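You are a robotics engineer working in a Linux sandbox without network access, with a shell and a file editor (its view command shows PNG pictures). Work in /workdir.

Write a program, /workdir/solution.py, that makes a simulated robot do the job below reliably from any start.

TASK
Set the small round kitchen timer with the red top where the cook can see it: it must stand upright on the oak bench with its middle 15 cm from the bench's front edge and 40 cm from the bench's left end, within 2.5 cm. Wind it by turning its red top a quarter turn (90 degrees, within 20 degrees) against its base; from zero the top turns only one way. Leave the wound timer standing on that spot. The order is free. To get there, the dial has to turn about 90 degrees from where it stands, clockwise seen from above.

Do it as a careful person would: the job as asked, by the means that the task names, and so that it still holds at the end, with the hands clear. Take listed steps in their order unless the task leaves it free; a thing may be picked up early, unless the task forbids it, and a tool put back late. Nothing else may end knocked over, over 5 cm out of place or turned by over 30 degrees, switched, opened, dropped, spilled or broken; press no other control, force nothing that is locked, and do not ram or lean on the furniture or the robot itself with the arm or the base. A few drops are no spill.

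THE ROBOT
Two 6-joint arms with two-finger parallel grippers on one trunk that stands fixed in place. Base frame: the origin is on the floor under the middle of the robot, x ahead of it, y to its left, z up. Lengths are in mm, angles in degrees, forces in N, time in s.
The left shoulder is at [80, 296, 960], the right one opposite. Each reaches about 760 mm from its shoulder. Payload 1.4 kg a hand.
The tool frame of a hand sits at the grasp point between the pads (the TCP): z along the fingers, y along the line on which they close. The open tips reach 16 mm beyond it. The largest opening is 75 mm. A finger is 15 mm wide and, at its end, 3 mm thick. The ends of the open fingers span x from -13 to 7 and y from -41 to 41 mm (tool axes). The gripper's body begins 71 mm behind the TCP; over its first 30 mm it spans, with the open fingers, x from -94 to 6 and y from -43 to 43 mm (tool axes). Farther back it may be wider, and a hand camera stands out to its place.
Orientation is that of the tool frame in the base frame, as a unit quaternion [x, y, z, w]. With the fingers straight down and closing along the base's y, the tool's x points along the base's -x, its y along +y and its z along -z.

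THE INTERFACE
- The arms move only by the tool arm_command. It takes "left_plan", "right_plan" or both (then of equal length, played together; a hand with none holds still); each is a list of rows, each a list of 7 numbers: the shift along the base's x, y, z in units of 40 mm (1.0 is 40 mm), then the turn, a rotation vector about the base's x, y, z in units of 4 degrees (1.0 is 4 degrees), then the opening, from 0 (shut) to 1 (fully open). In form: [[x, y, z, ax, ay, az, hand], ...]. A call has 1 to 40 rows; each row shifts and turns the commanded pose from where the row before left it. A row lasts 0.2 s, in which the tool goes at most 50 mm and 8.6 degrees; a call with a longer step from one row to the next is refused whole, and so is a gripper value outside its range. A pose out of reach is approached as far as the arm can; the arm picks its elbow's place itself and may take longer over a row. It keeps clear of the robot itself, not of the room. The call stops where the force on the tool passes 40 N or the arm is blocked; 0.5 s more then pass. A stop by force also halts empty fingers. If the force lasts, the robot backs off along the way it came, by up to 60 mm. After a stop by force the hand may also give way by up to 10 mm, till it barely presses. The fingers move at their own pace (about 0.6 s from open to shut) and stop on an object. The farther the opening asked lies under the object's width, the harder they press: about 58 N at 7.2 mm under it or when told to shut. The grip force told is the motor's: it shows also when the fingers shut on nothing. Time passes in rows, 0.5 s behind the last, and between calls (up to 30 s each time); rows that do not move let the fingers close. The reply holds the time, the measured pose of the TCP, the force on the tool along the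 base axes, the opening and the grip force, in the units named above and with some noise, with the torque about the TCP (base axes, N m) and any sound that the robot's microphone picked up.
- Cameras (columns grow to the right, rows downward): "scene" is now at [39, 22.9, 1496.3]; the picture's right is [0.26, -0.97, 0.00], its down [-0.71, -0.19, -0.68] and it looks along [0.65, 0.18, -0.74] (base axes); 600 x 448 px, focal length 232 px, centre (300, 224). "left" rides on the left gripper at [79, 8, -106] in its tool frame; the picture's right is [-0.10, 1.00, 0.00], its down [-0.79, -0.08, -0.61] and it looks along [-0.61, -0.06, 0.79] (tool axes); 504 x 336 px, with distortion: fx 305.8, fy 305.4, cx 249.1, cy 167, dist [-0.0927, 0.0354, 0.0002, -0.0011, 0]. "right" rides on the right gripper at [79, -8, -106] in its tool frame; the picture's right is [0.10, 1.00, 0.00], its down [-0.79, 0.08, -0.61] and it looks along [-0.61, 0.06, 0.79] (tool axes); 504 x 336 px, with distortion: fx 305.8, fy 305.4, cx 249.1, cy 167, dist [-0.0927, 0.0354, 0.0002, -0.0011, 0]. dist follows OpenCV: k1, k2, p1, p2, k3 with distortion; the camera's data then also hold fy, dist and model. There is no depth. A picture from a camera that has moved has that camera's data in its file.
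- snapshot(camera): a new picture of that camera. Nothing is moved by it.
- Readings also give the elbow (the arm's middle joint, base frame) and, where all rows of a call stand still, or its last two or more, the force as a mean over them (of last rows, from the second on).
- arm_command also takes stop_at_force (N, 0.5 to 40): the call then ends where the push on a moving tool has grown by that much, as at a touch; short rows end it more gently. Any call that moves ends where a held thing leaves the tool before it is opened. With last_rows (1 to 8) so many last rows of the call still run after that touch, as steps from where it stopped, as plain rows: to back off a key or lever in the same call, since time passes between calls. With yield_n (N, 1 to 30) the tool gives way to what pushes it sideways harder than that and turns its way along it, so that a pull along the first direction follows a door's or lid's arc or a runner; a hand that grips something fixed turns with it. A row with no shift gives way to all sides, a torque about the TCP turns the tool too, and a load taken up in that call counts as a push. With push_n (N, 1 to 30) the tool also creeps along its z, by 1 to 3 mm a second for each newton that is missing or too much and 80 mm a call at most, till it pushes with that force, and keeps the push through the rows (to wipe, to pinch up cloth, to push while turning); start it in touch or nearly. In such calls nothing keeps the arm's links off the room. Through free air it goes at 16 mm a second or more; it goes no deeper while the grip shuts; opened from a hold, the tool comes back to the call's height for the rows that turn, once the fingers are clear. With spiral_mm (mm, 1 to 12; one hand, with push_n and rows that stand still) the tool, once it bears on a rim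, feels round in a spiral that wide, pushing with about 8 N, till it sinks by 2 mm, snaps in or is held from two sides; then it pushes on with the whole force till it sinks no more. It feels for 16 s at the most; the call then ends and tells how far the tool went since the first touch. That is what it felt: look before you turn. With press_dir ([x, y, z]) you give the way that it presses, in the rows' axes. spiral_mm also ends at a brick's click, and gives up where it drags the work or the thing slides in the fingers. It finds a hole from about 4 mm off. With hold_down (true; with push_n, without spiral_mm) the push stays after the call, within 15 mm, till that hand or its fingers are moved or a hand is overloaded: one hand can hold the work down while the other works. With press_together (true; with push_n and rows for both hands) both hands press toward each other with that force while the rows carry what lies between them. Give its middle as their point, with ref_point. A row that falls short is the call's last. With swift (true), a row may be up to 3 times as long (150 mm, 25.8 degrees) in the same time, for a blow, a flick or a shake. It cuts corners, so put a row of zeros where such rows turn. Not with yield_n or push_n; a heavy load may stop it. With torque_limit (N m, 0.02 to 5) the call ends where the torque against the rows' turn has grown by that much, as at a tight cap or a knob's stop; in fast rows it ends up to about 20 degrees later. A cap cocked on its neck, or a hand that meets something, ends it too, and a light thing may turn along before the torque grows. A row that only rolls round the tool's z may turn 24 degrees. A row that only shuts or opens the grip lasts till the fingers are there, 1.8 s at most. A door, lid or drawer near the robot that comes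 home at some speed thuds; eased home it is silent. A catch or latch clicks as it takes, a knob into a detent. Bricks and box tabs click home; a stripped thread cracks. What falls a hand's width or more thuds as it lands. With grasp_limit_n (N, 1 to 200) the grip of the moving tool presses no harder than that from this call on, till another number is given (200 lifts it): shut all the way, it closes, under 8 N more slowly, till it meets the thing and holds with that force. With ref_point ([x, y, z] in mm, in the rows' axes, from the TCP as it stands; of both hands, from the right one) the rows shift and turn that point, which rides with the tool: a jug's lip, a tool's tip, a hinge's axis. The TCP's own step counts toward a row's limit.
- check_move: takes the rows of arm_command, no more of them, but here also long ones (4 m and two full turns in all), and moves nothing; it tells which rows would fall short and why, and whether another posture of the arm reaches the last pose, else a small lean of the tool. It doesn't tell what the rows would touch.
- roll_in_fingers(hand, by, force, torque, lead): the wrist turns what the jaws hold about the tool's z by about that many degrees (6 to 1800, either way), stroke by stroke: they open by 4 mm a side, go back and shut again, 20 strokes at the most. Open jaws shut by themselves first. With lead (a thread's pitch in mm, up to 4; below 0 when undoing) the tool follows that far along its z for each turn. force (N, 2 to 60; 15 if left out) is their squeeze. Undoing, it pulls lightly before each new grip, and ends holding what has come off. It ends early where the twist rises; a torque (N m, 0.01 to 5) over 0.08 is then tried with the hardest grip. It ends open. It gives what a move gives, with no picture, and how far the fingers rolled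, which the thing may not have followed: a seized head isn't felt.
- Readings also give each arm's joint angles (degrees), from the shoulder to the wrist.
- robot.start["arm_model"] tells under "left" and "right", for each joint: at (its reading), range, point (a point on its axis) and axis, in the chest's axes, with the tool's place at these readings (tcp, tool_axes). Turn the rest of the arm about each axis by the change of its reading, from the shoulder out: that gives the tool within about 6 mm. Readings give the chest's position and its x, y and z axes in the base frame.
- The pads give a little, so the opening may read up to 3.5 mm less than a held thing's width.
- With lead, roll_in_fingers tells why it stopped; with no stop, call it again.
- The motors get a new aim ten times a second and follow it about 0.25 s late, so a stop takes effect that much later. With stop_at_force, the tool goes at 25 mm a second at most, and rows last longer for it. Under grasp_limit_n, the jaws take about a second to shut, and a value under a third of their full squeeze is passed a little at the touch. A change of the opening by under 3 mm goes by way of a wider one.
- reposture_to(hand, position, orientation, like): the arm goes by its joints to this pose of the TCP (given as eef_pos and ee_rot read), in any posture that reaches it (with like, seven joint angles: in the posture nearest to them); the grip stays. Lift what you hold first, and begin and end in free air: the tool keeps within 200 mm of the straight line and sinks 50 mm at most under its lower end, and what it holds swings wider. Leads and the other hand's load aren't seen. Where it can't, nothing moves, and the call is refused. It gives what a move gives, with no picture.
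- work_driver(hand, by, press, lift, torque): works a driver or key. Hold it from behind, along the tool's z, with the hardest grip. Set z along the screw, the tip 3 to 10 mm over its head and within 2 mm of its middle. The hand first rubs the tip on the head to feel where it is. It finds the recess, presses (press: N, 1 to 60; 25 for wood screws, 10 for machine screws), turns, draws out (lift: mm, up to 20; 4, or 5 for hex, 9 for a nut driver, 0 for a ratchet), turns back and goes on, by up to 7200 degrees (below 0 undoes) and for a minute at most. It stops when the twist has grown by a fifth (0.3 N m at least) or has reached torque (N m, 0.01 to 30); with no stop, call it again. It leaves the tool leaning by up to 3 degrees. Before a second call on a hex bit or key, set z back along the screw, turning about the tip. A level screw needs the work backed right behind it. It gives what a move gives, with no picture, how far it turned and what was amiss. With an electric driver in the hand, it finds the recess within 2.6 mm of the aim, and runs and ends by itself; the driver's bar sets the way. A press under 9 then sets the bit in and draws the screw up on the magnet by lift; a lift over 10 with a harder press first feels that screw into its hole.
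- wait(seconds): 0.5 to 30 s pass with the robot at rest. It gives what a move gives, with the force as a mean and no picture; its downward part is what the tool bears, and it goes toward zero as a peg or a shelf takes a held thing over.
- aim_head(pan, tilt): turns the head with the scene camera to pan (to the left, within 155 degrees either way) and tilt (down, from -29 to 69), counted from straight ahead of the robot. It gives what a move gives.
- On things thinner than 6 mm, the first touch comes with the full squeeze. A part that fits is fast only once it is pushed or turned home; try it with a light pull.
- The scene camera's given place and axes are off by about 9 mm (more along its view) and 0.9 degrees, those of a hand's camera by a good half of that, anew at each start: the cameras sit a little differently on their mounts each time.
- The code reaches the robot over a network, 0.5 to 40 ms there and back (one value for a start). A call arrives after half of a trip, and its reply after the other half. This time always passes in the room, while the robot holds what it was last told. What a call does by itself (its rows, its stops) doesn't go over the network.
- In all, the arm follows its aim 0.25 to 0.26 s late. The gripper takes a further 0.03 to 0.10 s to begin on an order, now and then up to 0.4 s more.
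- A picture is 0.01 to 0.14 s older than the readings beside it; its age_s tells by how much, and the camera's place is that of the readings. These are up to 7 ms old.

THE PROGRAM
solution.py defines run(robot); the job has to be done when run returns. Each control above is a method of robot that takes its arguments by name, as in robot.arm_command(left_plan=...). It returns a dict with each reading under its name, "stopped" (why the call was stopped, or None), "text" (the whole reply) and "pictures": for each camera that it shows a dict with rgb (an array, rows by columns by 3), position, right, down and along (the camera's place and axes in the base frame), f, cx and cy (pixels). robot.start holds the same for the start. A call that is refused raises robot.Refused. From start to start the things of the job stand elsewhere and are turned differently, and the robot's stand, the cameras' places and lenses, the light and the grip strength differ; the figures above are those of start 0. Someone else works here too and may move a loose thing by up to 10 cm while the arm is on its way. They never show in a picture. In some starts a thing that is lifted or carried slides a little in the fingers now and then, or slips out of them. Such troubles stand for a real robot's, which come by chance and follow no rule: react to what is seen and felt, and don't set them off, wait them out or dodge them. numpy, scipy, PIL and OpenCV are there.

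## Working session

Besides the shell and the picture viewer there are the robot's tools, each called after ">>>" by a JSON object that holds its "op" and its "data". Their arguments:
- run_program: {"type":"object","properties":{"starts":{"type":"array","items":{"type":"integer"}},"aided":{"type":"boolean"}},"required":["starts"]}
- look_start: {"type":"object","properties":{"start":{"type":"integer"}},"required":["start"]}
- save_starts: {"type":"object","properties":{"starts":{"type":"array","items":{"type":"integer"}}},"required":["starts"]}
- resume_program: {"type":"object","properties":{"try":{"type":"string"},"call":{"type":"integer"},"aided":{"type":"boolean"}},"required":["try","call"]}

Start 0 reads:
t: 0.0
left_eef_pos: [298.3, 246.6, 886.2]
left_ee_rot: [0.0, 1.0, 0.003, -0.001]
left_wrist_force: [-0.2, -0.5, 0.1]
left_wrist_torque: [0.02, -0.01, 0.01]
left_finger_gap: 75.1
left_grip_force: 0.1
left_joint angles: [10.9, 7.5, 0.0, 118.4, 54.3, 90.3, 10.9]
left_elbow: [113.9, 290.5, 1223.1]
right_eef_pos: [293.2, -378.3, 884.6]
right_ee_rot: [-0.005, 1.0, -0.004, 0.002]
right_wrist_force: [-0.4, 0.1, -0.5]
right_wrist_torque: [-0.01, -0.01, 0.02]
right_finger_gap: 75.0
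right_grip_force: 0.0
right_joint angles: [-15.5, 7.3, 0.0, 119.0, 53.4, 90.4, -16.1]
right_elbow: [112.0, -313.9, 1219.3]
chest position: [0.0, -0.1, 960.0]
chest axes: [[1.0, 0.0, 0.0], [0.0, 1.0, 0.0], [0.0, 0.0, 1.0]]
head pan, tilt: [15.1, 47.3]
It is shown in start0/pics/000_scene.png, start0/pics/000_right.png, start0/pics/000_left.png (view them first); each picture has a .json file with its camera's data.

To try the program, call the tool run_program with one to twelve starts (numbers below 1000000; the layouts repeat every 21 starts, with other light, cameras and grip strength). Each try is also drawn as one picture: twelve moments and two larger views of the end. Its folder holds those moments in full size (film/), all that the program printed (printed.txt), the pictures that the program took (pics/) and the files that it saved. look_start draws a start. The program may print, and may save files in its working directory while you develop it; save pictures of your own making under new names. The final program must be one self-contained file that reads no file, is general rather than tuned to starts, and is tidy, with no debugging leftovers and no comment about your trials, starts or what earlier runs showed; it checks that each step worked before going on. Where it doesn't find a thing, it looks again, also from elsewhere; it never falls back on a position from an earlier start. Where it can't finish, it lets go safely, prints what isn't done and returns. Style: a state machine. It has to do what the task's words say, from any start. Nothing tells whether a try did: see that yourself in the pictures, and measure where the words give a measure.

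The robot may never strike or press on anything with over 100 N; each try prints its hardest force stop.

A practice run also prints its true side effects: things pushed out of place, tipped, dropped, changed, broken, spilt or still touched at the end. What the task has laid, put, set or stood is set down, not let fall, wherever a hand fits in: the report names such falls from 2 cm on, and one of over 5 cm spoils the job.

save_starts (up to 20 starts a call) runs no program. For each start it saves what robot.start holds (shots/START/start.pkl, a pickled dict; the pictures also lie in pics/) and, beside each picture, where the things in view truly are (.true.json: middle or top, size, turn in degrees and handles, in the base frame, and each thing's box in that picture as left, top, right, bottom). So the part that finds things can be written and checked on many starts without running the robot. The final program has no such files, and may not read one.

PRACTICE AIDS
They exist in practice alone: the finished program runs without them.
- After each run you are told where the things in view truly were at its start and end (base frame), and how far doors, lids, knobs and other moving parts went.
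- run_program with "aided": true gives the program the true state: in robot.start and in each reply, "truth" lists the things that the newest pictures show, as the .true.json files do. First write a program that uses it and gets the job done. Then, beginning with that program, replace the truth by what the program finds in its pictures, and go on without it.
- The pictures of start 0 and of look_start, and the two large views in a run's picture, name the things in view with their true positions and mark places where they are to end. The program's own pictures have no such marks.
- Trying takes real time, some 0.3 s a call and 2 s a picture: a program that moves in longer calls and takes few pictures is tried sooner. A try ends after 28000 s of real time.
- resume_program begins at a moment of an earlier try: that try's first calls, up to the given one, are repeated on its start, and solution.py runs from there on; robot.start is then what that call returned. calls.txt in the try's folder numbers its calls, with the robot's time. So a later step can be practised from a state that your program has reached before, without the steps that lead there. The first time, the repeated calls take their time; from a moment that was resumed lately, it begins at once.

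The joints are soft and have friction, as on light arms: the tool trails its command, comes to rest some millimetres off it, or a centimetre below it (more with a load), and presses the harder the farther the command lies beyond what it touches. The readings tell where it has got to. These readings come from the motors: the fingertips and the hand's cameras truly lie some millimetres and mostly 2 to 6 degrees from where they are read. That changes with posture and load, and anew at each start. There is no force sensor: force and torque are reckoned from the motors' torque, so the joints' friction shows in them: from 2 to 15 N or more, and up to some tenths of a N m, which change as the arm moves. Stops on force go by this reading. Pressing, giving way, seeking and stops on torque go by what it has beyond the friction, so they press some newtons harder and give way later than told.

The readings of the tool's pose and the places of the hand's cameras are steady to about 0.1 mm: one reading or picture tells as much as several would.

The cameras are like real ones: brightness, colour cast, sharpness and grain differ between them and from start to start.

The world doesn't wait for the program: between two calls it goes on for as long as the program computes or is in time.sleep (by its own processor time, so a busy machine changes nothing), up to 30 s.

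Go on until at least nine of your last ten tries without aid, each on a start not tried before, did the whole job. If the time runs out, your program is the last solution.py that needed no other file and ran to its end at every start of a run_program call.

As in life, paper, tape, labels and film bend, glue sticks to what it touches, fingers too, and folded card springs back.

```bash
cd /workdir; ls -laR . | head -50; cat start0/pics/*.json; nproc; python3 -c "import cv2, scipy, numpy; print(cv2.__version__, scipy.__version__, numpy.__version__)"
```

```text
.:
total 16
drwxr-xr-x  4 agent agent 4096 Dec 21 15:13 .
drwxr-xr-x 22 root  root  4096 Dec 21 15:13 ..
drwxr-xr-x  2 agent agent 4096 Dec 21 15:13 pics
drwxr-xr-x  3 agent agent 4096 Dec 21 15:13 start0

./pics:
total 8
drwxr-xr-x 2 agent agent 4096 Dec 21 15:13 .
drwxr-xr-x 4 agent agent 4096 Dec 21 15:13 ..

./start0:
total 12
drwxr-xr-x 3 agent agent 4096 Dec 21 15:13 .
drwxr-xr-x 4 agent agent 4096 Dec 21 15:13 ..
drwxr-xr-x 2 agent agent 4096 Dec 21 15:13 pics

./start0/pics:
total 776
drwxr-xr-x 2 agent agent   4096 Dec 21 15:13 .
drwxr-xr-x 3 agent agent   4096 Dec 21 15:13 ..
-rw-r--r-- 1 agent agent    273 Jan  1  1970 000_left.json
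-rw-r--r-- 1 agent agent 197489 Jan  1  1970 000_left.png
-rw-r--r-- 1 agent agent    275 Jan  1  1970 000_right.json
-rw-r--r-- 1 agent agent 213172 Jan  1  1970 000_right.png
-rw-r--r-- 1 agent agent    192 Jan  1  1970 000_scene.json
-rw-r--r-- 1 agent agent 353716 Jan  1  1970 000_scene.png
{"position": [218.0, 254.1, 992.2], "right": [0.0974, 0.9953, 0.0055], "down": [0.7892, -0.0806, 0.6089], "along": [0.6064, -0.0549, -0.7932], "f": 305.8, "cx": 249.1, "cy": 167.0, "fy": 305.4, "dist": [-0.0927, 0.0354, 0.0002, -0.0011, 0], "model": "radial", "age_s": 0.1}{"position": [213.5, -386.6, 990.5], "right": [-0.1082, 0.994, -0.0086], "down": [0.7851, 0.0907, 0.6127], "along": [0.6098, 0.0595, -0.7903], "f": 305.8, "cx": 249.1, "cy": 167.0, "fy": 305.4, "dist": [-0.0927, 0.0354, 0.0002, -0.0011, 0], "model": "radial", "age_s": 0.089}{"position": [39.0, 22.9, 1496.3], "right": [0.2608, -0.9654, 0.0], "down": [-0.71, -0.1918, -0.6776], "along": [0.6541, 0.1767, -0.7355], "f": 232.5, "cx": 300.0, "cy": 224.0, "age_s": 0.114}2
4.12.0 1.16.1 2.3.5
```

View /workdir/start0/pics/000_scene.png

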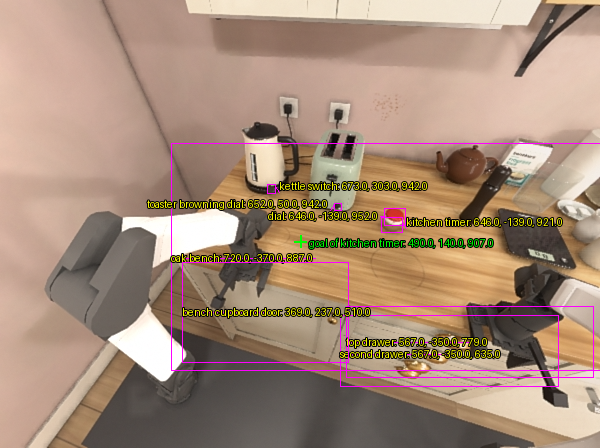

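View /workdir/start0/pics/000_right.png

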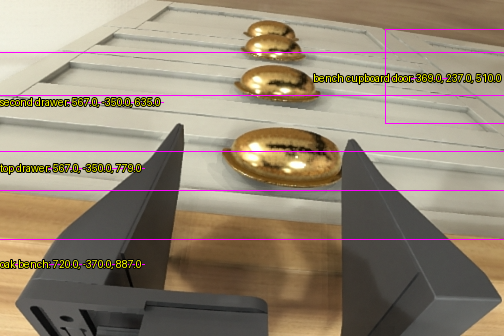

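View /workdir/start0/pics/000_left.png

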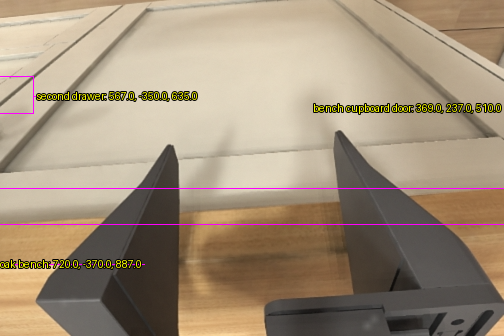

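>>> {"op": "save_starts", "data": {"starts": [0,1,2,3,4,5,6,7,8,9,10,11,12,13,14,15,16,17,18,19]}}

```text
shots/0: start.pkl, pics/000_scene.true.json, pics/000_right.true.json, pics/000_left.true.json
shots/1: start.pkl, pics/000_scene.true.json, pics/000_right.true.json, pics/000_left.true.json
shots/2: start.pkl, pics/000_scene.true.json, pics/000_right.true.json, pics/000_left.true.json
shots/3: start.pkl, pics/000_scene.true.json, pics/000_right.true.json, pics/000_left.true.json
shots/4: start.pkl, pics/000_scene.true.json, pics/000_right.true.json, pics/000_left.true.json
shots/5: start.pkl, pics/000_scene.true.json, pics/000_right.true.json, pics/000_left.true.json
shots/6: start.pkl, pics/000_scene.true.json, pics/000_right.true.json, pics/000_left.true.json
shots/7: start.pkl, pics/000_scene.true.json, pics/000_right.true.json, pics/000_left.true.json
shots/8: start.pkl, pics/000_scene.true.json, pics/000_right.true.json, pics/000_left.true.json
shots/9: start.pkl, pics/000_scene.true.json, pics/000_right.true.json, pics/000_left.true.json
shots/10: start.pkl, pics/000_scene.true.json, pics/000_right.true.json, pics/000_left.true.json
shots/11: start.pkl, pics/000_scene.true.json, pics/000_right.true.json, pics/000_left.true.json
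shots/12: start.pkl, pics/000_scene.true.json, pics/000_right.true.json, pics/000_left.true.json
shots/13: start.pkl, pics/000_scene.true.json, pics/000_right.true.json, pics/000_left.true.json
shots/14: start.pkl, pics/000_scene.true.json, pics/000_right.true.json, pics/000_left.true.json
shots/15: start.pkl, pics/000_scene.true.json, pics/000_right.true.json, pics/000_left.true.json
shots/16: start.pkl, pics/000_scene.true.json, pics/000_right.true.json, pics/000_left.true.json
shots/17: start.pkl, pics/000_scene.true.json, pics/000_right.true.json, pics/000_left.true.json
shots/18: start.pkl, pics/000_scene.true.json, pics/000_right.true.json, pics/000_left.true.json
shots/19: start.pkl, pics/000_scene.true.json, pics/000_right.true.json, pics/000_left.true.json
```

>>> {"op": "look_start", "data": {"start": 1}}

```text
t: 0.0
left_eef_pos: [306.8, 302.4, 885.6]
left_ee_rot: [0.0, 1.0, 0.003, 0.004]
left_wrist_force: [0.3, 1.3, -0.3]
left_wrist_torque: [0.0, -0.03, 0.02]
left_finger_gap: 75.0
left_grip_force: 0.1
left_joint angles: [-0.2, 7.8, 0.0, 118.2, 53.6, 90.4, -0.2]
left_elbow: [117.3, 298.2, 1221.3]
right_eef_pos: [306.7, -299.7, 884.6]
right_ee_rot: [-0.001, 1.0, 0.004, 0.003]
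right_wrist_force: [0.2, 0.2, -0.4]
right_wrist_torque: [0.05, 0.0, -0.01]
right_finger_gap: 74.9
right_grip_force: 0.0
right_joint angles: [-0.1, 8.0, 0.0, 118.3, 53.5, 89.6, -0.2]
right_elbow: [118.8, -299.1, 1220.3]
chest position: [-0.0, -0.3, 959.8]
chest axes: [[1.0, 0.0, 0.0], [0.0, 1.0, 0.0], [0.0, 0.0, 1.0]]
head pan, tilt: [5.7, 49.3]
pictures: runs/002_start1/pics/000_scene.png, runs/002_start1/pics/000_right.png, runs/002_start1/pics/000_left.png
```

```bash
cd /workdir; ls -R shots/0; cat shots/0/pics/000_scene.true.json; echo; python3 -c "
import pickle
s=pickle.load(open('shots/0/start.pkl','rb'))
for k,v in s.items():
    if k=='pictures':
        for c,p in v.items(): print(c,{a:(b if a!='rgb' else b.shape) for a,b in p.items()})
    else: print(k,':',v)
"
```

```text
shots/0:
pics
start.pkl

shots/0/pics:
000_left.json
000_left.png
000_left.true.json
000_right.json
000_right.png
000_right.true.json
000_scene.json
000_scene.png
000_scene.true.json
{"time_s": 0.0, "things": [{"name": "kitchen timer", "centre": [646.0, -139.0, 921.0], "size": [62.0, 62.0, 34.0], "yaw": -91.0, "tilt": 0, "foot_top_z": [904.0, 938.0], "box": [381, 217, 402, 232]}, {"name": "oak bench", "centre": [720.0, -370.0, 887.0], "size": [1820.0, 759.0, 34.0], "yaw": -90.0, "tilt": 0, "foot_top_z": [870.0, 904.0], "box": [171, 143, 600, 370]}, {"name": "dial", "centre": [646.0, -139.0, 952.0], "moves": "turns", "axis": [0.0, 0.0, -1.0], "pivot": [646.0, -139.0, 943.0], "now": 0.0, "shut_open": [0.0, 355.0], "box": [384, 208, 405, 225]}, {"name": "top drawer", "centre": [567.0, -350.0, 779.0], "handles": [[336.0, -350.0, 795.0]], "moves": "slides", "axis": [-1.0, 0.0, 0.0], "now": 0.0, "shut_open": [0.0, 475.0], "box": [346, 306, 593, 377]}, {"name": "second drawer", "centre": [567.0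, -350.0, 635.0], "handles": [[336.0, -350.0, 651.0]], "moves": "slides", "axis": [-1.0, 0.0, 0.0], "now": 0.0, "shut_open": [0.0, 475.0], "box": [340, 315, 558, 386]}, {"name": "bench cupboard door", "centre": [369.0, 237.0, 510.0], "handles": [[336.0, -9.0, 747.0]], "moves": "turns", "axis": [0.0, 0.0, -1.0], "pivot": [360.0, 518.0, 509.0], "now": 0.0, "shut_open": [0.0, 108.0], "box": [182, 262, 348, 362]}, {"name": "kettle switch", "centre": [673.0, 303.0, 942.0], "handles": [[669.0, 300.0, 946.0]], "moves": "turns", "axis": [0.5, -0.87, 0.0], "pivot": [707.0, 322.0, 942.0], "now": 0.0, "shut_open": [0.0, 14.0], "box": [267, 184, 275, 193]}, {"name": "toaster browning dial", "centre": [652.0, 50.0, 942.0], "handles": [[651.0, 50.0, 942.0]], "moves": "turns", "axis": [1.0, 0.0, 0.0], "pivot": [658.0, 50.0, 942.0], "now": 100.0, "shut_open": [0.0, 250.0], "box": [334, 203, 341, 210]}]}
stopped : None
text : t: 0.0
left_eef_pos: [298.3, 246.6, 886.2]
left_ee_rot: [0.0, 1.0, 0.003, -0.001]
left_wrist_force: [-0.2, -0.5, 0.1]
left_wrist_torque: [0.02, -0.01, 0.01]
left_finger_gap: 75.1
left_grip_force: 0.1
left_joint angles: [10.9, 7.5, 0.0, 118.4, 54.3, 90.3, 10.9]
left_elbow: [113.9, 290.5, 1223.1]
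right_eef_pos: [293.2, -378.3, 884.6]
right_ee_rot: [-0.005, 1.0, -0.004, 0.002]
right_wrist_force: [-0.4, 0.1, -0.5]
right_wrist_torque: [-0.01, -0.01, 0.02]
right_finger_gap: 75.0
right_grip_force: 0.0
right_joint angles: [-15.5, 7.3, 0.0, 119.0, 53.4, 90.4, -16.1]
right_elbow: [112.0, -313.9, 1219.3]
chest position: [0.0, -0.1, 960.0]
chest axes: [[1.0, 0.0, 0.0], [0.0, 1.0, 0.0], [0.0, 0.0, 1.0]]
head pan, tilt: [15.1, 47.3]
t : 0.0
left_eef_pos : [298.3, 246.6, 886.2]
left_ee_rot : [0.0, 1.0, 0.003, -0.001]
left_wrist_force : [-0.2, -0.5, 0.1]
left_wrist_torque : [0.02, -0.01, 0.01]
left_finger_gap : 75.1
left_grip_force : 0.1
left_joint angles : [10.9, 7.5, 0.0, 118.4, 54.3, 90.3, 10.9]
left_elbow : [113.9, 290.5, 1223.1]
right_eef_pos : [293.2, -378.3, 884.6]
right_ee_rot : [-0.005, 1.0, -0.004, 0.002]
right_wrist_force : [-0.4, 0.1, -0.5]
right_wrist_torque : [-0.01, -0.01, 0.02]
right_finger_gap : 75.0
right_grip_force : 0.0
right_joint angles : [-15.5, 7.3, 0.0, 119.0, 53.4, 90.4, -16.1]
right_elbow : [112.0, -313.9, 1219.3]
chest position : [0.0, -0.1, 960.0]
chest axes : [[1.0, 0.0, 0.0], [0.0, 1.0, 0.0], [0.0, 0.0, 1.0]]
head pan, tilt : [15.1, 47.3]
scene {'position': array([  39. ,   22.9, 1496.3]), 'right': array([ 0.2608, -0.9654,  0.    ]), 'down': array([-0.71  , -0.1918, -0.6776]), 'along': array([ 0.6541,  0.1767, -0.7355]), 'f': 232.5, 'cx': 300.0, 'cy': 224.0, 'age_s': 0.114, 'rgb': (448, 600, 3)}
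right {'position': array([ 213.5, -386.6,  990.5]), 'right': array([-0.1082,  0.994 , -0.0086]), 'down': array([0.7851, 0.0907, 0.6127]), 'along': array([ 0.6098,  0.0595, -0.7903]), 'f': 305.8, 'cx': 249.1, 'cy': 167.0, 'fy': 305.4, 'dist': array([-0.0927,  0.0354,  0.0002, -0.0011,  0.    ]), 'model': 'radial', 'age_s': 0.089, 'rgb': (336, 504, 3)}
left {'position': array([218. , 254.1, 992.2]), 'right': array([0.0974, 0.9953, 0.0055]), 'down': array([ 0.7892, -0.0806,  0.6089]), 'along': array([ 0.6064, -0.0549, -0.7932]), 'f': 305.8, 'cx': 249.1, 'cy': 167.0, 'fy': 305.4, 'dist': array([-0.0927,  0.0354,  0.0002, -0.0011,  0.    ]), 'model': 'radial', 'age_s': 0.1, 'rgb': (336, 504, 3)}
arm_model : {'left': {'at': [10.91, 7.53, 0.0, 118.41, 54.27, 90.34, 10.94], 'range': [[-148.0, 173.0], [-88.0, 118.0], [0.0, 0.0], [2.0, 175.0], [-88.0, 88.0], [2.0, 178.0], [-118.0, 118.0]], 'point': [[60.0, 300.0, -40.9], [79.6, 296.2, 0.0], [79.6, 296.2, 0.0], [113.6, 289.6, 261.7], [343.0, 245.4, 166.5], [381.5, 238.0, 92.3], [342.6, 245.7, 57.2]], 'axis': [[0.0, 0.0, -1.0], [0.1893, 0.9819, 0.0], [0.0, 0.0, 0.0], [0.1893, 0.9819, 0.0], [0.1893, 0.9819, 0.0], [0.9819, -0.1893, -0.0037], [0.0025, -0.0065, 1.0]], 'slides': [False, False, False, False, False, False, False], 'tcp': [298.3, 246.6, -73.7], 'tool_axes': [[-1.0, -0.0005, 0.0025], [-0.0004, 1.0, 0.0065], [-0.0025, 0.0065, -1.0]]}, 'right': {'at': [-15.46, 7.31, 0.0, 119.03, 53.38, 90.39, -16.1], 'range': [[-148.0, 173.0], [-88.0, 118.0], [0.0, 0.0], [2.0, 175.0], [-88.0, 88.0], [2.0, 178.0], [-118.0, 118.0]], 'point': [[60.0, -300.0, -40.9], [79.3, -305.3, 0.0], [79.3, -305.3, 0.0], [111.7, -314.3, 261.9], [336.1, -376.3, 165.0], [374.6, -387.0, 91.2], [336.6, -376.7, 55.7]], 'axis': [[0.0, 0.0, 1.0], [0.2665, 0.9638, 0.0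], [0.0, 0.0, 0.0], [0.2665, 0.9638, 0.0], [0.2665, 0.9638, 0.0], [-0.9638, 0.2665, -0.005], [0.003, -0.0079, -1.0]], 'slides': [False, False, False, False, False, False, False], 'tcp': [293.0, -378.2, -75.4], 'tool_axes': [[-0.9999, -0.0112, -0.0029], [-0.0112, 0.9999, -0.0079], [0.003, -0.0079, -1.0]]}}
```

View /workdir/runs/002_start1/pics/000_scene.png

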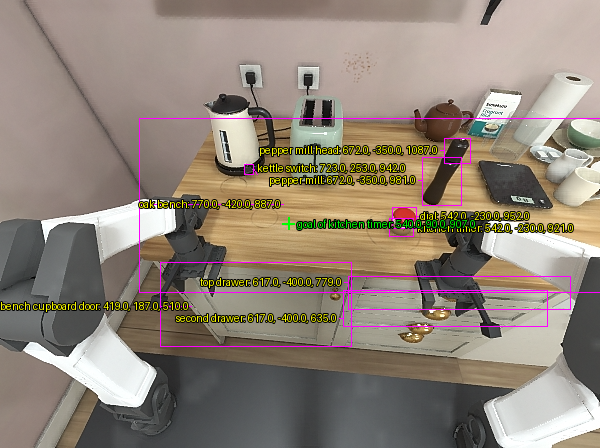

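```bash
cd /workdir; cat > tab.py <<'E'
import json,pickle,numpy as np,sys,glob,os
from PIL import Image
ims=[]
for s in sorted(int(os.path.basename(p)) for p in glob.glob('shots/*')):
    t=json.load(open(f'shots/{s}/pics/000_scene.true.json'))
    st=pickle.load(open(f'shots/{s}/start.pkl','rb'))
    d={x['name']:x for x in t['things']}
    print(s,'T',d.get('kitchen timer',{}).get('centre'),d.get('kitchen timer',{}).get('size'),d.get('kitchen timer',{}).get('yaw'),'dial',d.get('dial',{}).get('centre'),d.get('dial',{}).get('now'),'B',d['oak bench']['centre'],d['oak bench']['size'],d['oak bench']['yaw'],'L',st['left_eef_pos'],'R',st['right_eef_pos'],st['head pan, tilt'],st['pictures']['scene']['f'], st['chest position'])
    print('    ',[ (k,v['centre']) for k,v in d.items() if k not in('kitchen timer','dial','oak bench','top drawer','second drawer','bench cupboard door')])
    ims.append(st['pictures']['scene']['rgb'])
for k in range(0,len(ims),6):
    g=ims[k:k+6]
    while len(g)<6: g.append(np.zeros_like(g[0]))
    Image.fromarray(np.vstack([np.hstack(g[:3]),np.hstack(g[3:])])).save(f'pics/m{k//6}.png')
E
python3 tab.py
```

```text
0 T [646.0, -139.0, 921.0] [62.0, 62.0, 34.0] -91.0 dial [646.0, -139.0, 952.0] 0.0 B [720.0, -370.0, 887.0] [1820.0, 759.0, 34.0] -90.0 L [298.3, 246.6, 886.2] R [293.2, -378.3, 884.6] [15.1, 47.3] 232.5 [0.0, -0.1, 960.0]
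     [('kettle switch', [673.0, 303.0, 942.0]), ('toaster browning dial', [652.0, 50.0, 942.0])]
1 T [542.0, -230.0, 921.0] [62.0, 62.0, 34.0] -90.0 dial [542.0, -230.0, 952.0] 0.0 B [770.0, -420.0, 887.0] [1820.0, 759.0, 34.0] -90.0 L [306.8, 302.4, 885.6] R [306.7, -299.7, 884.6] [5.7, 49.3] 258.9 [-0.0, -0.3, 959.8]
     [('pepper mill', [672.0, -350.0, 981.0]), ('pepper mill head', [672.0, -350.0, 1087.0]), ('kettle switch', [723.0, 253.0, 942.0])]
2 T [605.0, -296.0, 921.0] [62.0, 62.0, 34.0] -132.0 dial [605.0, -296.0, 952.0] 0.0 B [720.0, -370.0, 887.0] [1820.0, 759.0, 34.0] -90.0 L [293.4, 378.0, 884.7] R [290.9, -377.5, 884.0] [7.2, 49.2] 225.5 [0.1, -0.1, 960.1]
     [('kettle switch', [673.0, 303.0, 942.0])]
3 T [621.0, -138.0, 921.0] [62.0, 62.0, 34.0] -16.0 dial [621.0, -138.0, 952.0] 0.0 B [670.0, -370.0, 887.0] [1820.0, 759.0, 34.0] -90.0 L [306.1, 299.1, 1033.3] R [238.3, -463.1, 1034.8] [24.7, 48.1] 257.6 [0.0, 0.0, 960.2]
     [('kettle switch', [623.0, 303.0, 942.0]), ('toaster browning dial', [602.0, 50.0, 942.0]), ('kettle', [720.0, 327.0, 1018.0]), ('kettle lid', [721.0, 355.0, 1119.0]), ('kettle base', [720.0, 358.0, 915.0])]
4 T [628.0, -268.0, 921.0] [62.0, 62.0, 34.0] 162.0 dial [628.0, -268.0, 952.0] 0.0 B [720.0, -370.0, 887.0] [1820.0, 759.0, 34.0] -90.0 L [293.9, 377.8, 885.4] R [289.8, -377.1, 884.4] [13.9, 55.0] 272.6 [-0.1, 0.0, 960.0]
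     [('kettle switch', [673.0, 303.0, 942.0])]
5 T [640.0, -272.0, 921.0] [62.0, 62.0, 34.0] 27.0 dial [640.0, -272.0, 952.0] 0.0 B [720.0, -370.0, 887.0] [1820.0, 759.0, 34.0] -90.0 L [293.7, 376.0, 884.8] R [293.7, -375.7, 884.3] [6.8, 47.6] 243.1 [-0.1, 0.1, 960.1]
     [('kettle switch', [673.0, 303.0, 942.0])]
6 T [651.0, -262.0, 921.0] [62.0, 62.0, 34.0] 97.0 dial [651.0, -262.0, 952.0] 0.0 B [720.0, -370.0, 887.0] [1820.0, 759.0, 34.0] -90.0 L [291.8, 378.4, 884.4] R [291.4, -377.5, 884.2] [8.4, 59.4] 238.1 [-0.0, -0.1, 960.1]
     [('kettle switch', [673.0, 303.0, 942.0])]
7 T [568.0, -125.0, 921.0] [62.0, 62.0, 34.0] -49.0 dial [568.0, -125.0, 952.0] 0.0 B [670.0, -320.0, 887.0] [1820.0, 759.0, 34.0] -90.0 L [305.2, 301.6, 1033.0] R [235.4, -461.6, 1034.3] [16.8, 49.9] 251.3 [0.0, -0.1, 959.9]
     [('kettle switch', [623.0, 353.0, 942.0]), ('toaster browning dial', [602.0, 100.0, 942.0]), ('kitchen scale tare button', [569.0, -576.0, 923.0]), ('kettle', [720.0, 377.0, 1018.0]), ('dishwasher power button', [312.0, -805.0, 771.0]), ('kettle lid', [721.0, 405.0, 1119.0]), ('toaster lever', [711.0, 130.0, 1030.0]), ('kettle base', [720.0, 408.0, 915.0]), ('kitchen scale', [660.0, -530.0, 913.0])]
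8 T [557.0, -334.0, 921.0] [62.0, 62.0, 34.0] -2.0 dial [557.0, -334.0, 952.0] 0.0 B [670.0, -370.0, 887.0] [1820.0, 759.0, 34.0] -90.0 L [305.3, 300.3, 1031.7] R [236.3, -463.0, 1034.7] [9.6, 54.4] 290.3 [0.1, -0.0, 960.1]
     [('kettle switch', [623.0, 303.0, 942.0]), ('toaster browning dial', [602.0, 50.0, 942.0]), ('kettle', [720.0, 327.0, 1018.0]), ('kettle lid', [721.0, 355.0, 1119.0]), ('kettle base', [720.0, 358.0, 915.0])]
9 T [520.0, -180.0, 921.0] [62.0, 62.0, 34.0] -90.0 dial [520.0, -180.0, 952.0] 0.0 B [720.0, -370.0, 887.0] [1820.0, 759.0, 34.0] -90.0 L [297.4, 246.1, 889.0] R [293.1, -377.9, 884.5] [14.6, 55.3] 302.9 [-0.0, -0.1, 959.8]
     [('pepper mill', [650.0, -300.0, 981.0]), ('kettle switch', [673.0, 303.0, 942.0]), ('toaster browning dial', [652.0, 50.0, 942.0]), ('pepper mill head', [650.0, -300.0, 1087.0])]
10 T [549.0, -154.0, 921.0] [62.0, 62.0, 34.0] -18.0 dial [549.0, -154.0, 952.0] 0.0 B [670.0, -320.0, 887.0] [1820.0, 759.0, 34.0] -90.0 L [309.4, 300.9, 1033.2] R [236.6, -463.4, 1034.9] [23.3, 61.7] 238.2 [0.0, 0.0, 959.9]
     [('kettle switch', [623.0, 353.0, 942.0]), ('toaster browning dial', [602.0, 100.0, 942.0]), ('kitchen scale tare button', [569.0, -576.0, 923.0]), ('pepper mill head', [593.0, -250.0, 1087.0]), ('pepper mill', [593.0, -250.0, 981.0]), ('kettle', [720.0, 377.0, 1018.0]), ('kettle lid', [721.0, 405.0, 1119.0]), ('toaster lever', [711.0, 130.0, 1030.0]), ('kettle base', [720.0, 408.0, 915.0]), ('kitchen scale', [660.0, -530.0, 913.0])]
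11 T [608.0, -242.0, 921.0] [62.0, 62.0, 34.0] -174.0 dial [608.0, -242.0, 952.0] 0.0 B [670.0, -370.0, 887.0] [1820.0, 759.0, 34.0] -90.0 L [306.9, 298.6, 1033.3] R [237.9, -461.0, 1034.1] [13.4, 42.7] 297.6 [0.1, 0.2, 959.8]
     [('kettle switch', [623.0, 303.0, 942.0]), ('toaster browning dial', [602.0, 50.0, 942.0]), ('kettle', [720.0, 327.0, 1018.0]), ('kettle lid', [721.0, 355.0, 1119.0]), ('kettle base', [720.0, 358.0, 915.0])]
12 T [550.0, -43.0, 921.0] [62.0, 62.0, 34.0] 9.0 dial [550.0, -43.0, 952.0] 0.0 B [670.0, -320.0, 887.0] [1820.0, 759.0, 34.0] -90.0 L [305.4, 299.1, 1033.0] R [236.7, -463.0, 1034.4] [32.0, 57.9] 251.0 [-0.0, 0.0, 960.0]
     [('kettle switch', [623.0, 353.0, 942.0]), ('toaster browning dial', [602.0, 100.0, 942.0]), ('kettle', [720.0, 377.0, 1018.0]), ('dishwasher power button', [312.0, -805.0, 771.0]), ('kettle lid', [721.0, 405.0, 1119.0]), ('toaster lever', [711.0, 130.0, 1030.0]), ('mug', [605.0, -700.0, 951.0]), ('kettle base', [720.0, 408.0, 915.0]), ('kitchen scale', [660.0, -530.0, 913.0])]
13 T [621.0, -146.0, 921.0] [62.0, 62.0, 34.0] 72.0 dial [621.0, -146.0, 952.0] 0.0 B [720.0, -370.0, 887.0] [1820.0, 759.0, 34.0] -90.0 L [292.7, 376.7, 885.5] R [295.2, -377.4, 885.4] [18.3, 42.1] 310.7 [0.0, 0.0, 960.0]
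     [('kettle switch', [673.0, 303.0, 942.0])]
14 T [653.0, -267.0, 921.0] [62.0, 62.0, 34.0] -170.0 dial [653.0, -267.0, 952.0] 0.0 B [770.0, -320.0, 887.0] [1820.0, 759.0, 34.0] -90.0 L [302.8, 300.3, 888.8] R [307.2, -300.8, 884.4] [-11.7, 51.9] 270.6 [0.0, -0.1, 960.0]
     [('kettle switch', [723.0, 353.0, 942.0]), ('toaster browning dial', [702.0, 100.0, 942.0])]
15 T [606.0, -110.0, 921.0] [62.0, 62.0, 34.0] 154.0 dial [606.0, -110.0, 952.0] 0.0 B [670.0, -320.0, 887.0] [1820.0, 759.0, 34.0] -90.0 L [305.9, 301.4, 1032.8] R [236.5, -462.9, 1034.8] [24.9, 59.0] 275.8 [0.1, 0.1, 960.1]
     [('kettle switch', [623.0, 353.0, 942.0]), ('toaster browning dial', [602.0, 100.0, 942.0]), ('kettle', [720.0, 377.0, 1018.0]), ('kettle lid', [721.0, 405.0, 1119.0]), ('toaster lever', [711.0, 130.0, 1030.0]), ('kettle base', [720.0, 408.0, 915.0]), ('kitchen scale', [660.0, -530.0, 913.0]), ('mug', [605.0, -700.0, 951.0])]
16 T [680.0, -219.0, 921.0] [62.0, 62.0, 34.0] 22.0 dial [680.0, -219.0, 952.0] 0.0 B [720.0, -370.0, 887.0] [1820.0, 759.0, 34.0] -90.0 L [289.7, 375.8, 886.5] R [292.2, -377.9, 884.3] [14.0, 41.5] 235.3 [-0.1, -0.2, 959.9]
     [('kettle switch', [673.0, 303.0, 942.0]), ('pepper mill', [682.0, -300.0, 981.0]), ('kitchen scale tare button', [619.0, -626.0, 923.0]), ('pepper mill head', [682.0, -300.0, 1087.0])]
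17 T [702.0, -107.0, 921.0] [62.0, 62.0, 34.0] 17.0 dial [702.0, -107.0, 952.0] 0.0 B [720.0, -370.0, 887.0] [1820.0, 759.0, 34.0] -90.0 L [293.0, 376.1, 884.3] R [292.4, -377.1, 884.5] [21.5, 42.3] 305.9 [-0.1, 0.1, 960.0]
     [('kettle switch', [673.0, 303.0, 942.0])]
18 T [679.0, -72.0, 921.0] [62.0, 62.0, 34.0] -40.0 dial [679.0, -72.0, 952.0] 0.0 B [720.0, -370.0, 887.0] [1820.0, 759.0, 34.0] -90.0 L [292.8, 376.7, 885.3] R [293.5, -378.1, 884.7] [18.6, 40.7] 268.2 [-0.0, -0.1, 960.1]
     [('kettle switch', [673.0, 303.0, 942.0])]
19 T [574.0, -39.0, 921.0] [62.0, 62.0, 34.0] -148.0 dial [574.0, -39.0, 952.0] 0.0 B [670.0, -320.0, 887.0] [1820.0, 759.0, 34.0] -90.0 L [305.2, 300.5, 1033.1] R [236.7, -463.3, 1034.5] [29.1, 46.0] 231.2 [-0.1, -0.1, 959.9]
     [('kettle switch', [623.0, 353.0, 942.0]), ('toaster cancel button', [605.0, 160.0, 942.0]), ('toaster browning dial', [602.0, 100.0, 942.0]), ('kettle', [720.0, 377.0, 1018.0]), ('kettle lid', [721.0, 405.0, 1119.0]), ('toaster lever', [711.0, 130.0, 1030.0]), ('kitchen scale', [660.0, -530.0, 913.0]), ('kettle base', [720.0, 408.0, 915.0]), ('mug', [605.0, -700.0, 951.0])]
```

View /workdir/pics/m0.png

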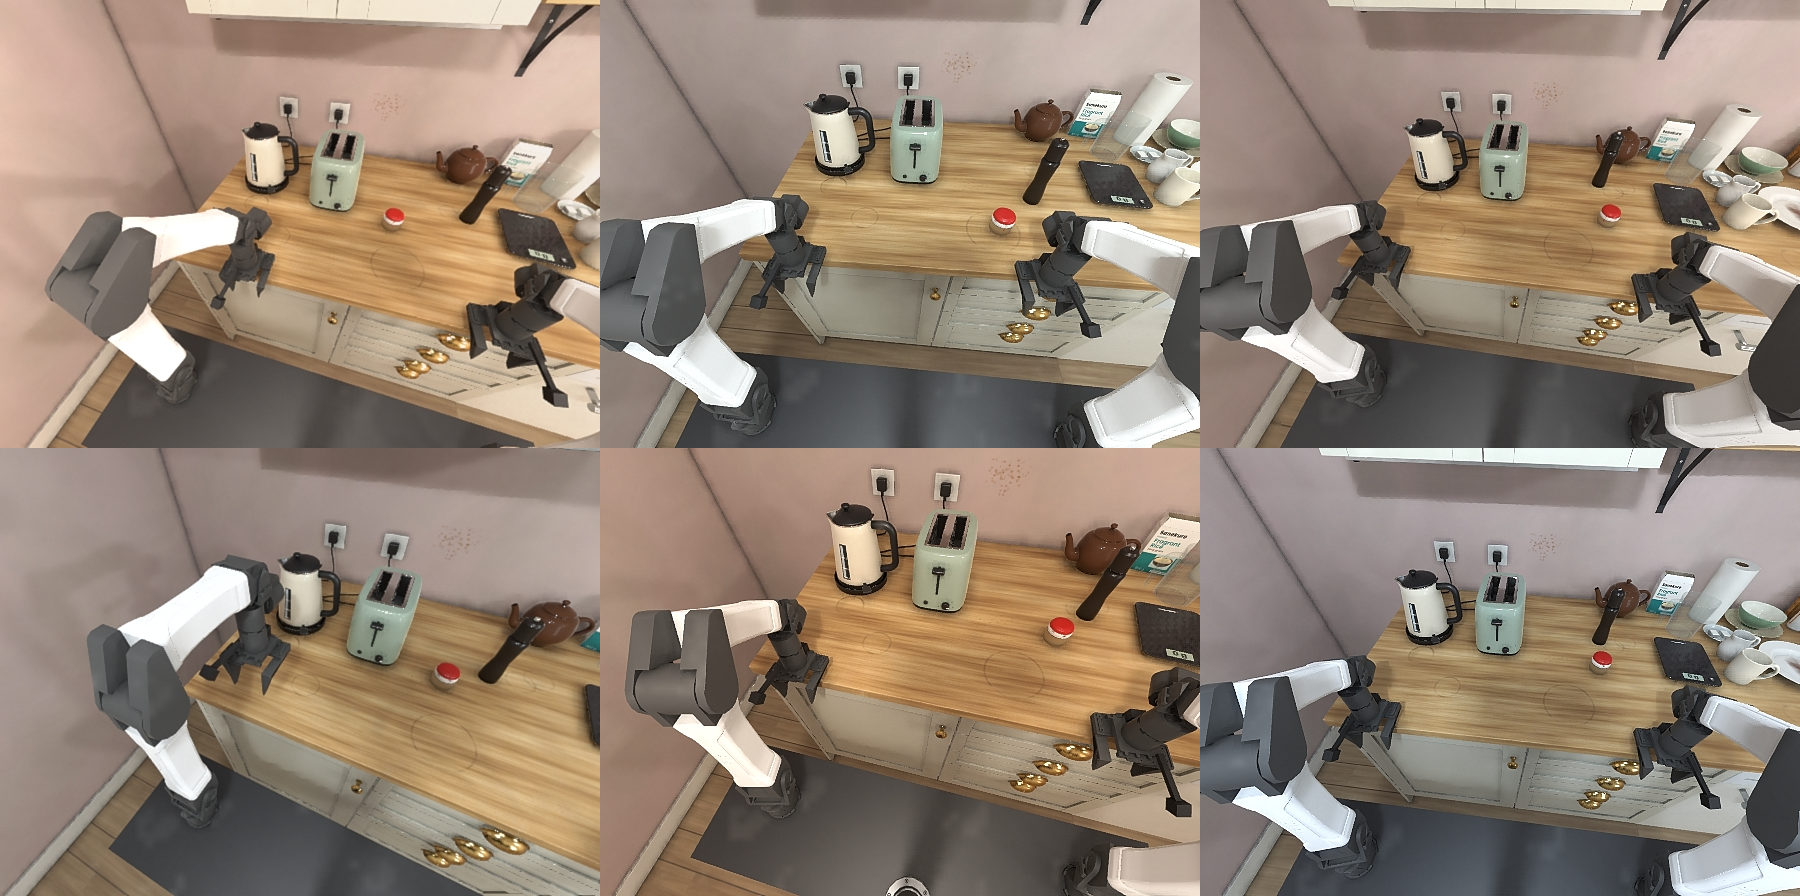

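View /workdir/pics/m1.png

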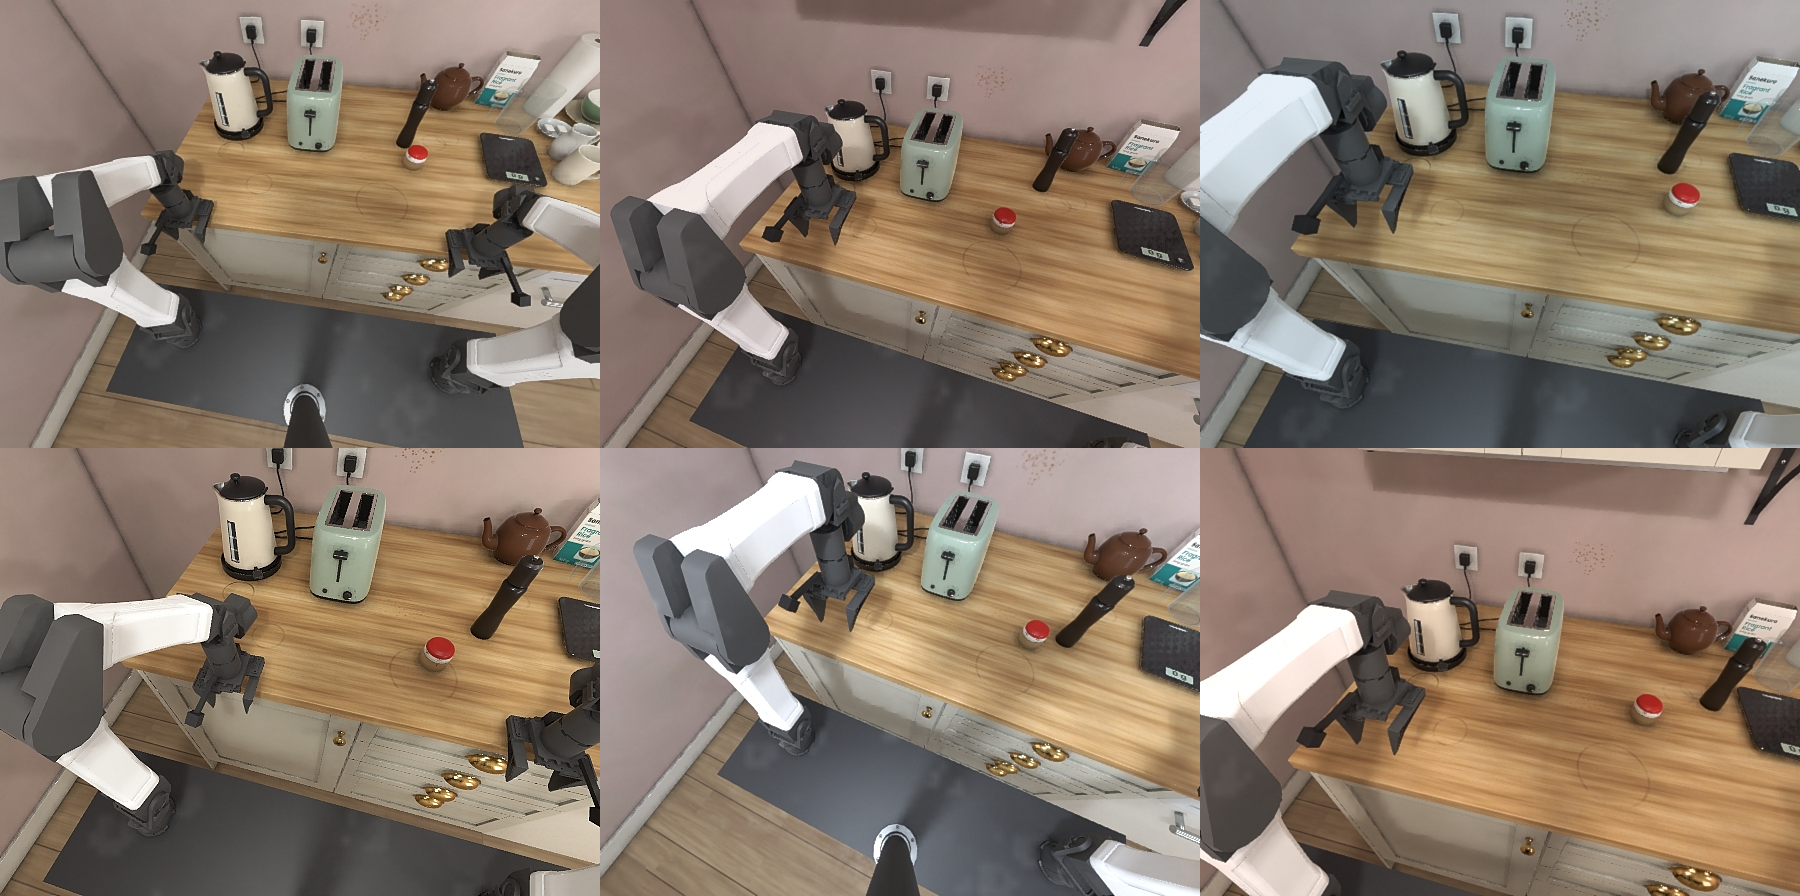

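View /workdir/pics/m2.png

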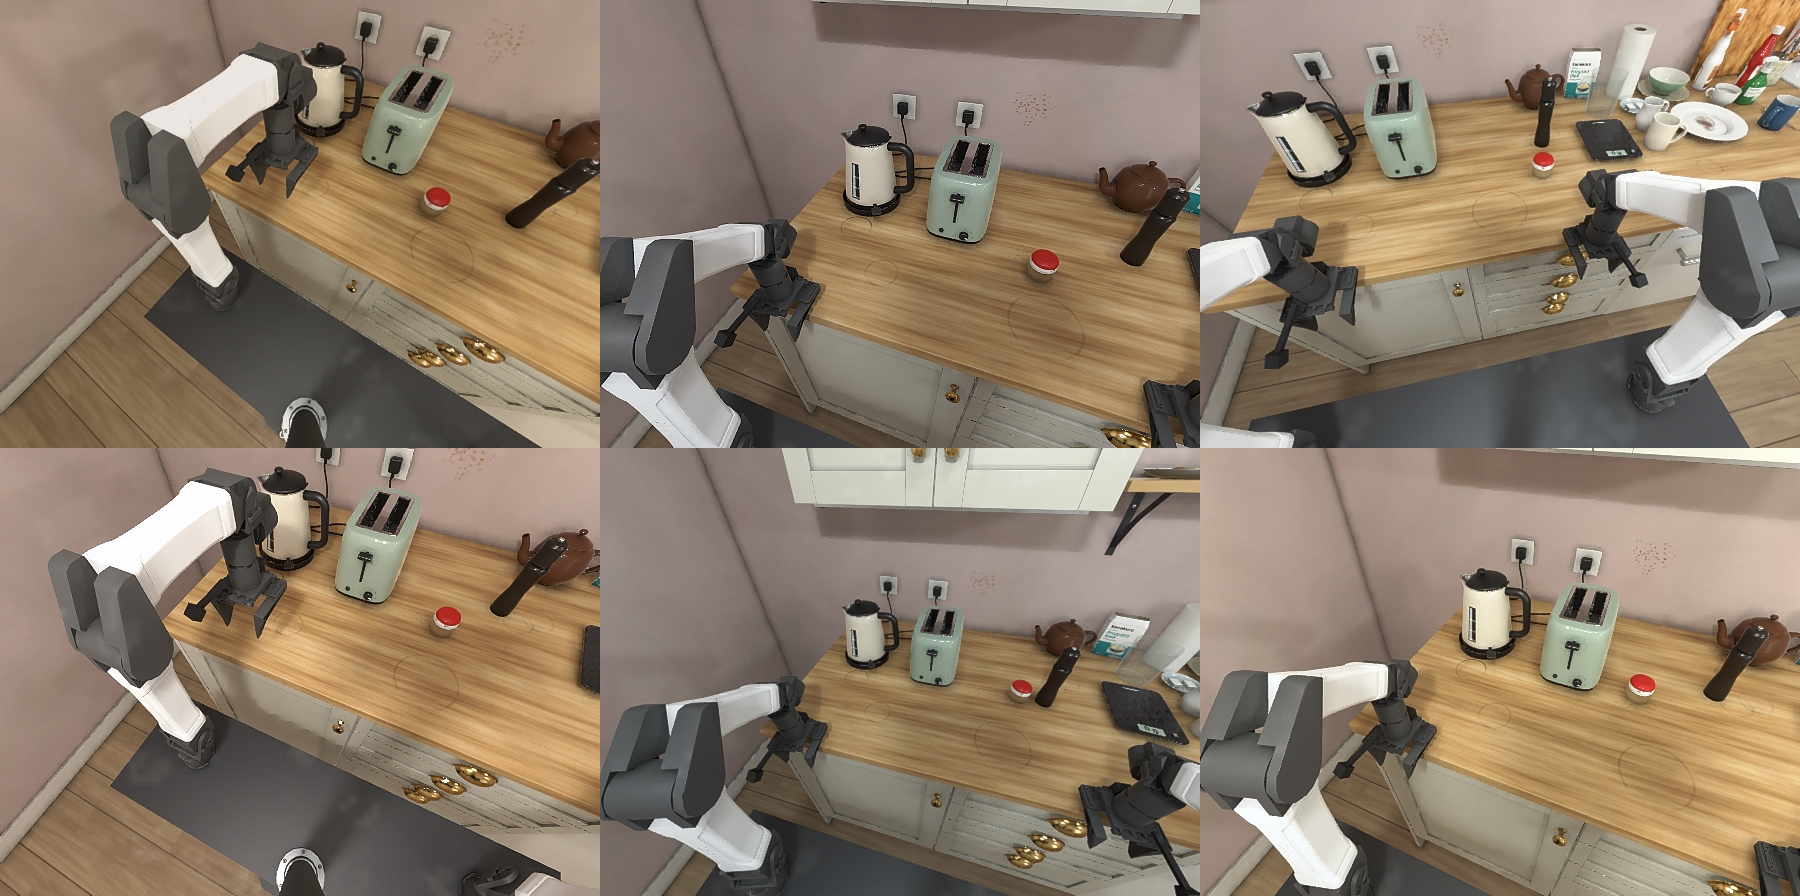

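>>> {"op": "save_starts", "data": {"starts": [20,21,22,23,24,25,26,27,28,29,30,31,32,33,34,35,36,37,38,39]}}

```text
shots/20: start.pkl, pics/000_scene.true.json, pics/000_right.true.json, pics/000_left.true.json
shots/21: start.pkl, pics/000_scene.true.json, pics/000_right.true.json, pics/000_left.true.json
shots/22: start.pkl, pics/000_scene.true.json, pics/000_right.true.json, pics/000_left.true.json
shots/23: start.pkl, pics/000_scene.true.json, pics/000_right.true.json, pics/000_left.true.json
shots/24: start.pkl, pics/000_scene.true.json, pics/000_right.true.json, pics/000_left.true.json
shots/25: start.pkl, pics/000_scene.true.json, pics/000_right.true.json, pics/000_left.true.json
shots/26: start.pkl, pics/000_scene.true.json, pics/000_right.true.json, pics/000_left.true.json
shots/27: start.pkl, pics/000_scene.true.json, pics/000_right.true.json, pics/000_left.true.json
shots/28: start.pkl, pics/000_scene.true.json, pics/000_right.true.json, pics/000_left.true.json
shots/29: start.pkl, pics/000_scene.true.json, pics/000_right.true.json, pics/000_left.true.json
shots/30: start.pkl, pics/000_scene.true.json, pics/000_right.true.json, pics/000_left.true.json
shots/31: start.pkl, pics/000_scene.true.json, pics/000_right.true.json, pics/000_left.true.json
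shots/32: start.pkl, pics/000_scene.true.json, pics/000_right.true.json, pics/000_left.true.json
shots/33: start.pkl, pics/000_scene.true.json, pics/000_right.true.json, pics/000_left.true.json
shots/34: start.pkl, pics/000_scene.true.json, pics/000_right.true.json, pics/000_left.true.json
shots/35: start.pkl, pics/000_scene.true.json, pics/000_right.true.json, pics/000_left.true.json
shots/36: start.pkl, pics/000_scene.true.json, pics/000_right.true.json, pics/000_left.true.json
shots/37: start.pkl, pics/000_scene.true.json, pics/000_right.true.json, pics/000_left.true.json
shots/38: start.pkl, pics/000_scene.true.json, pics/000_right.true.json, pics/000_left.true.json
shots/39: start.pkl, pics/000_scene.true.json, pics/000_right.true.json, pics/000_left.true.json
```

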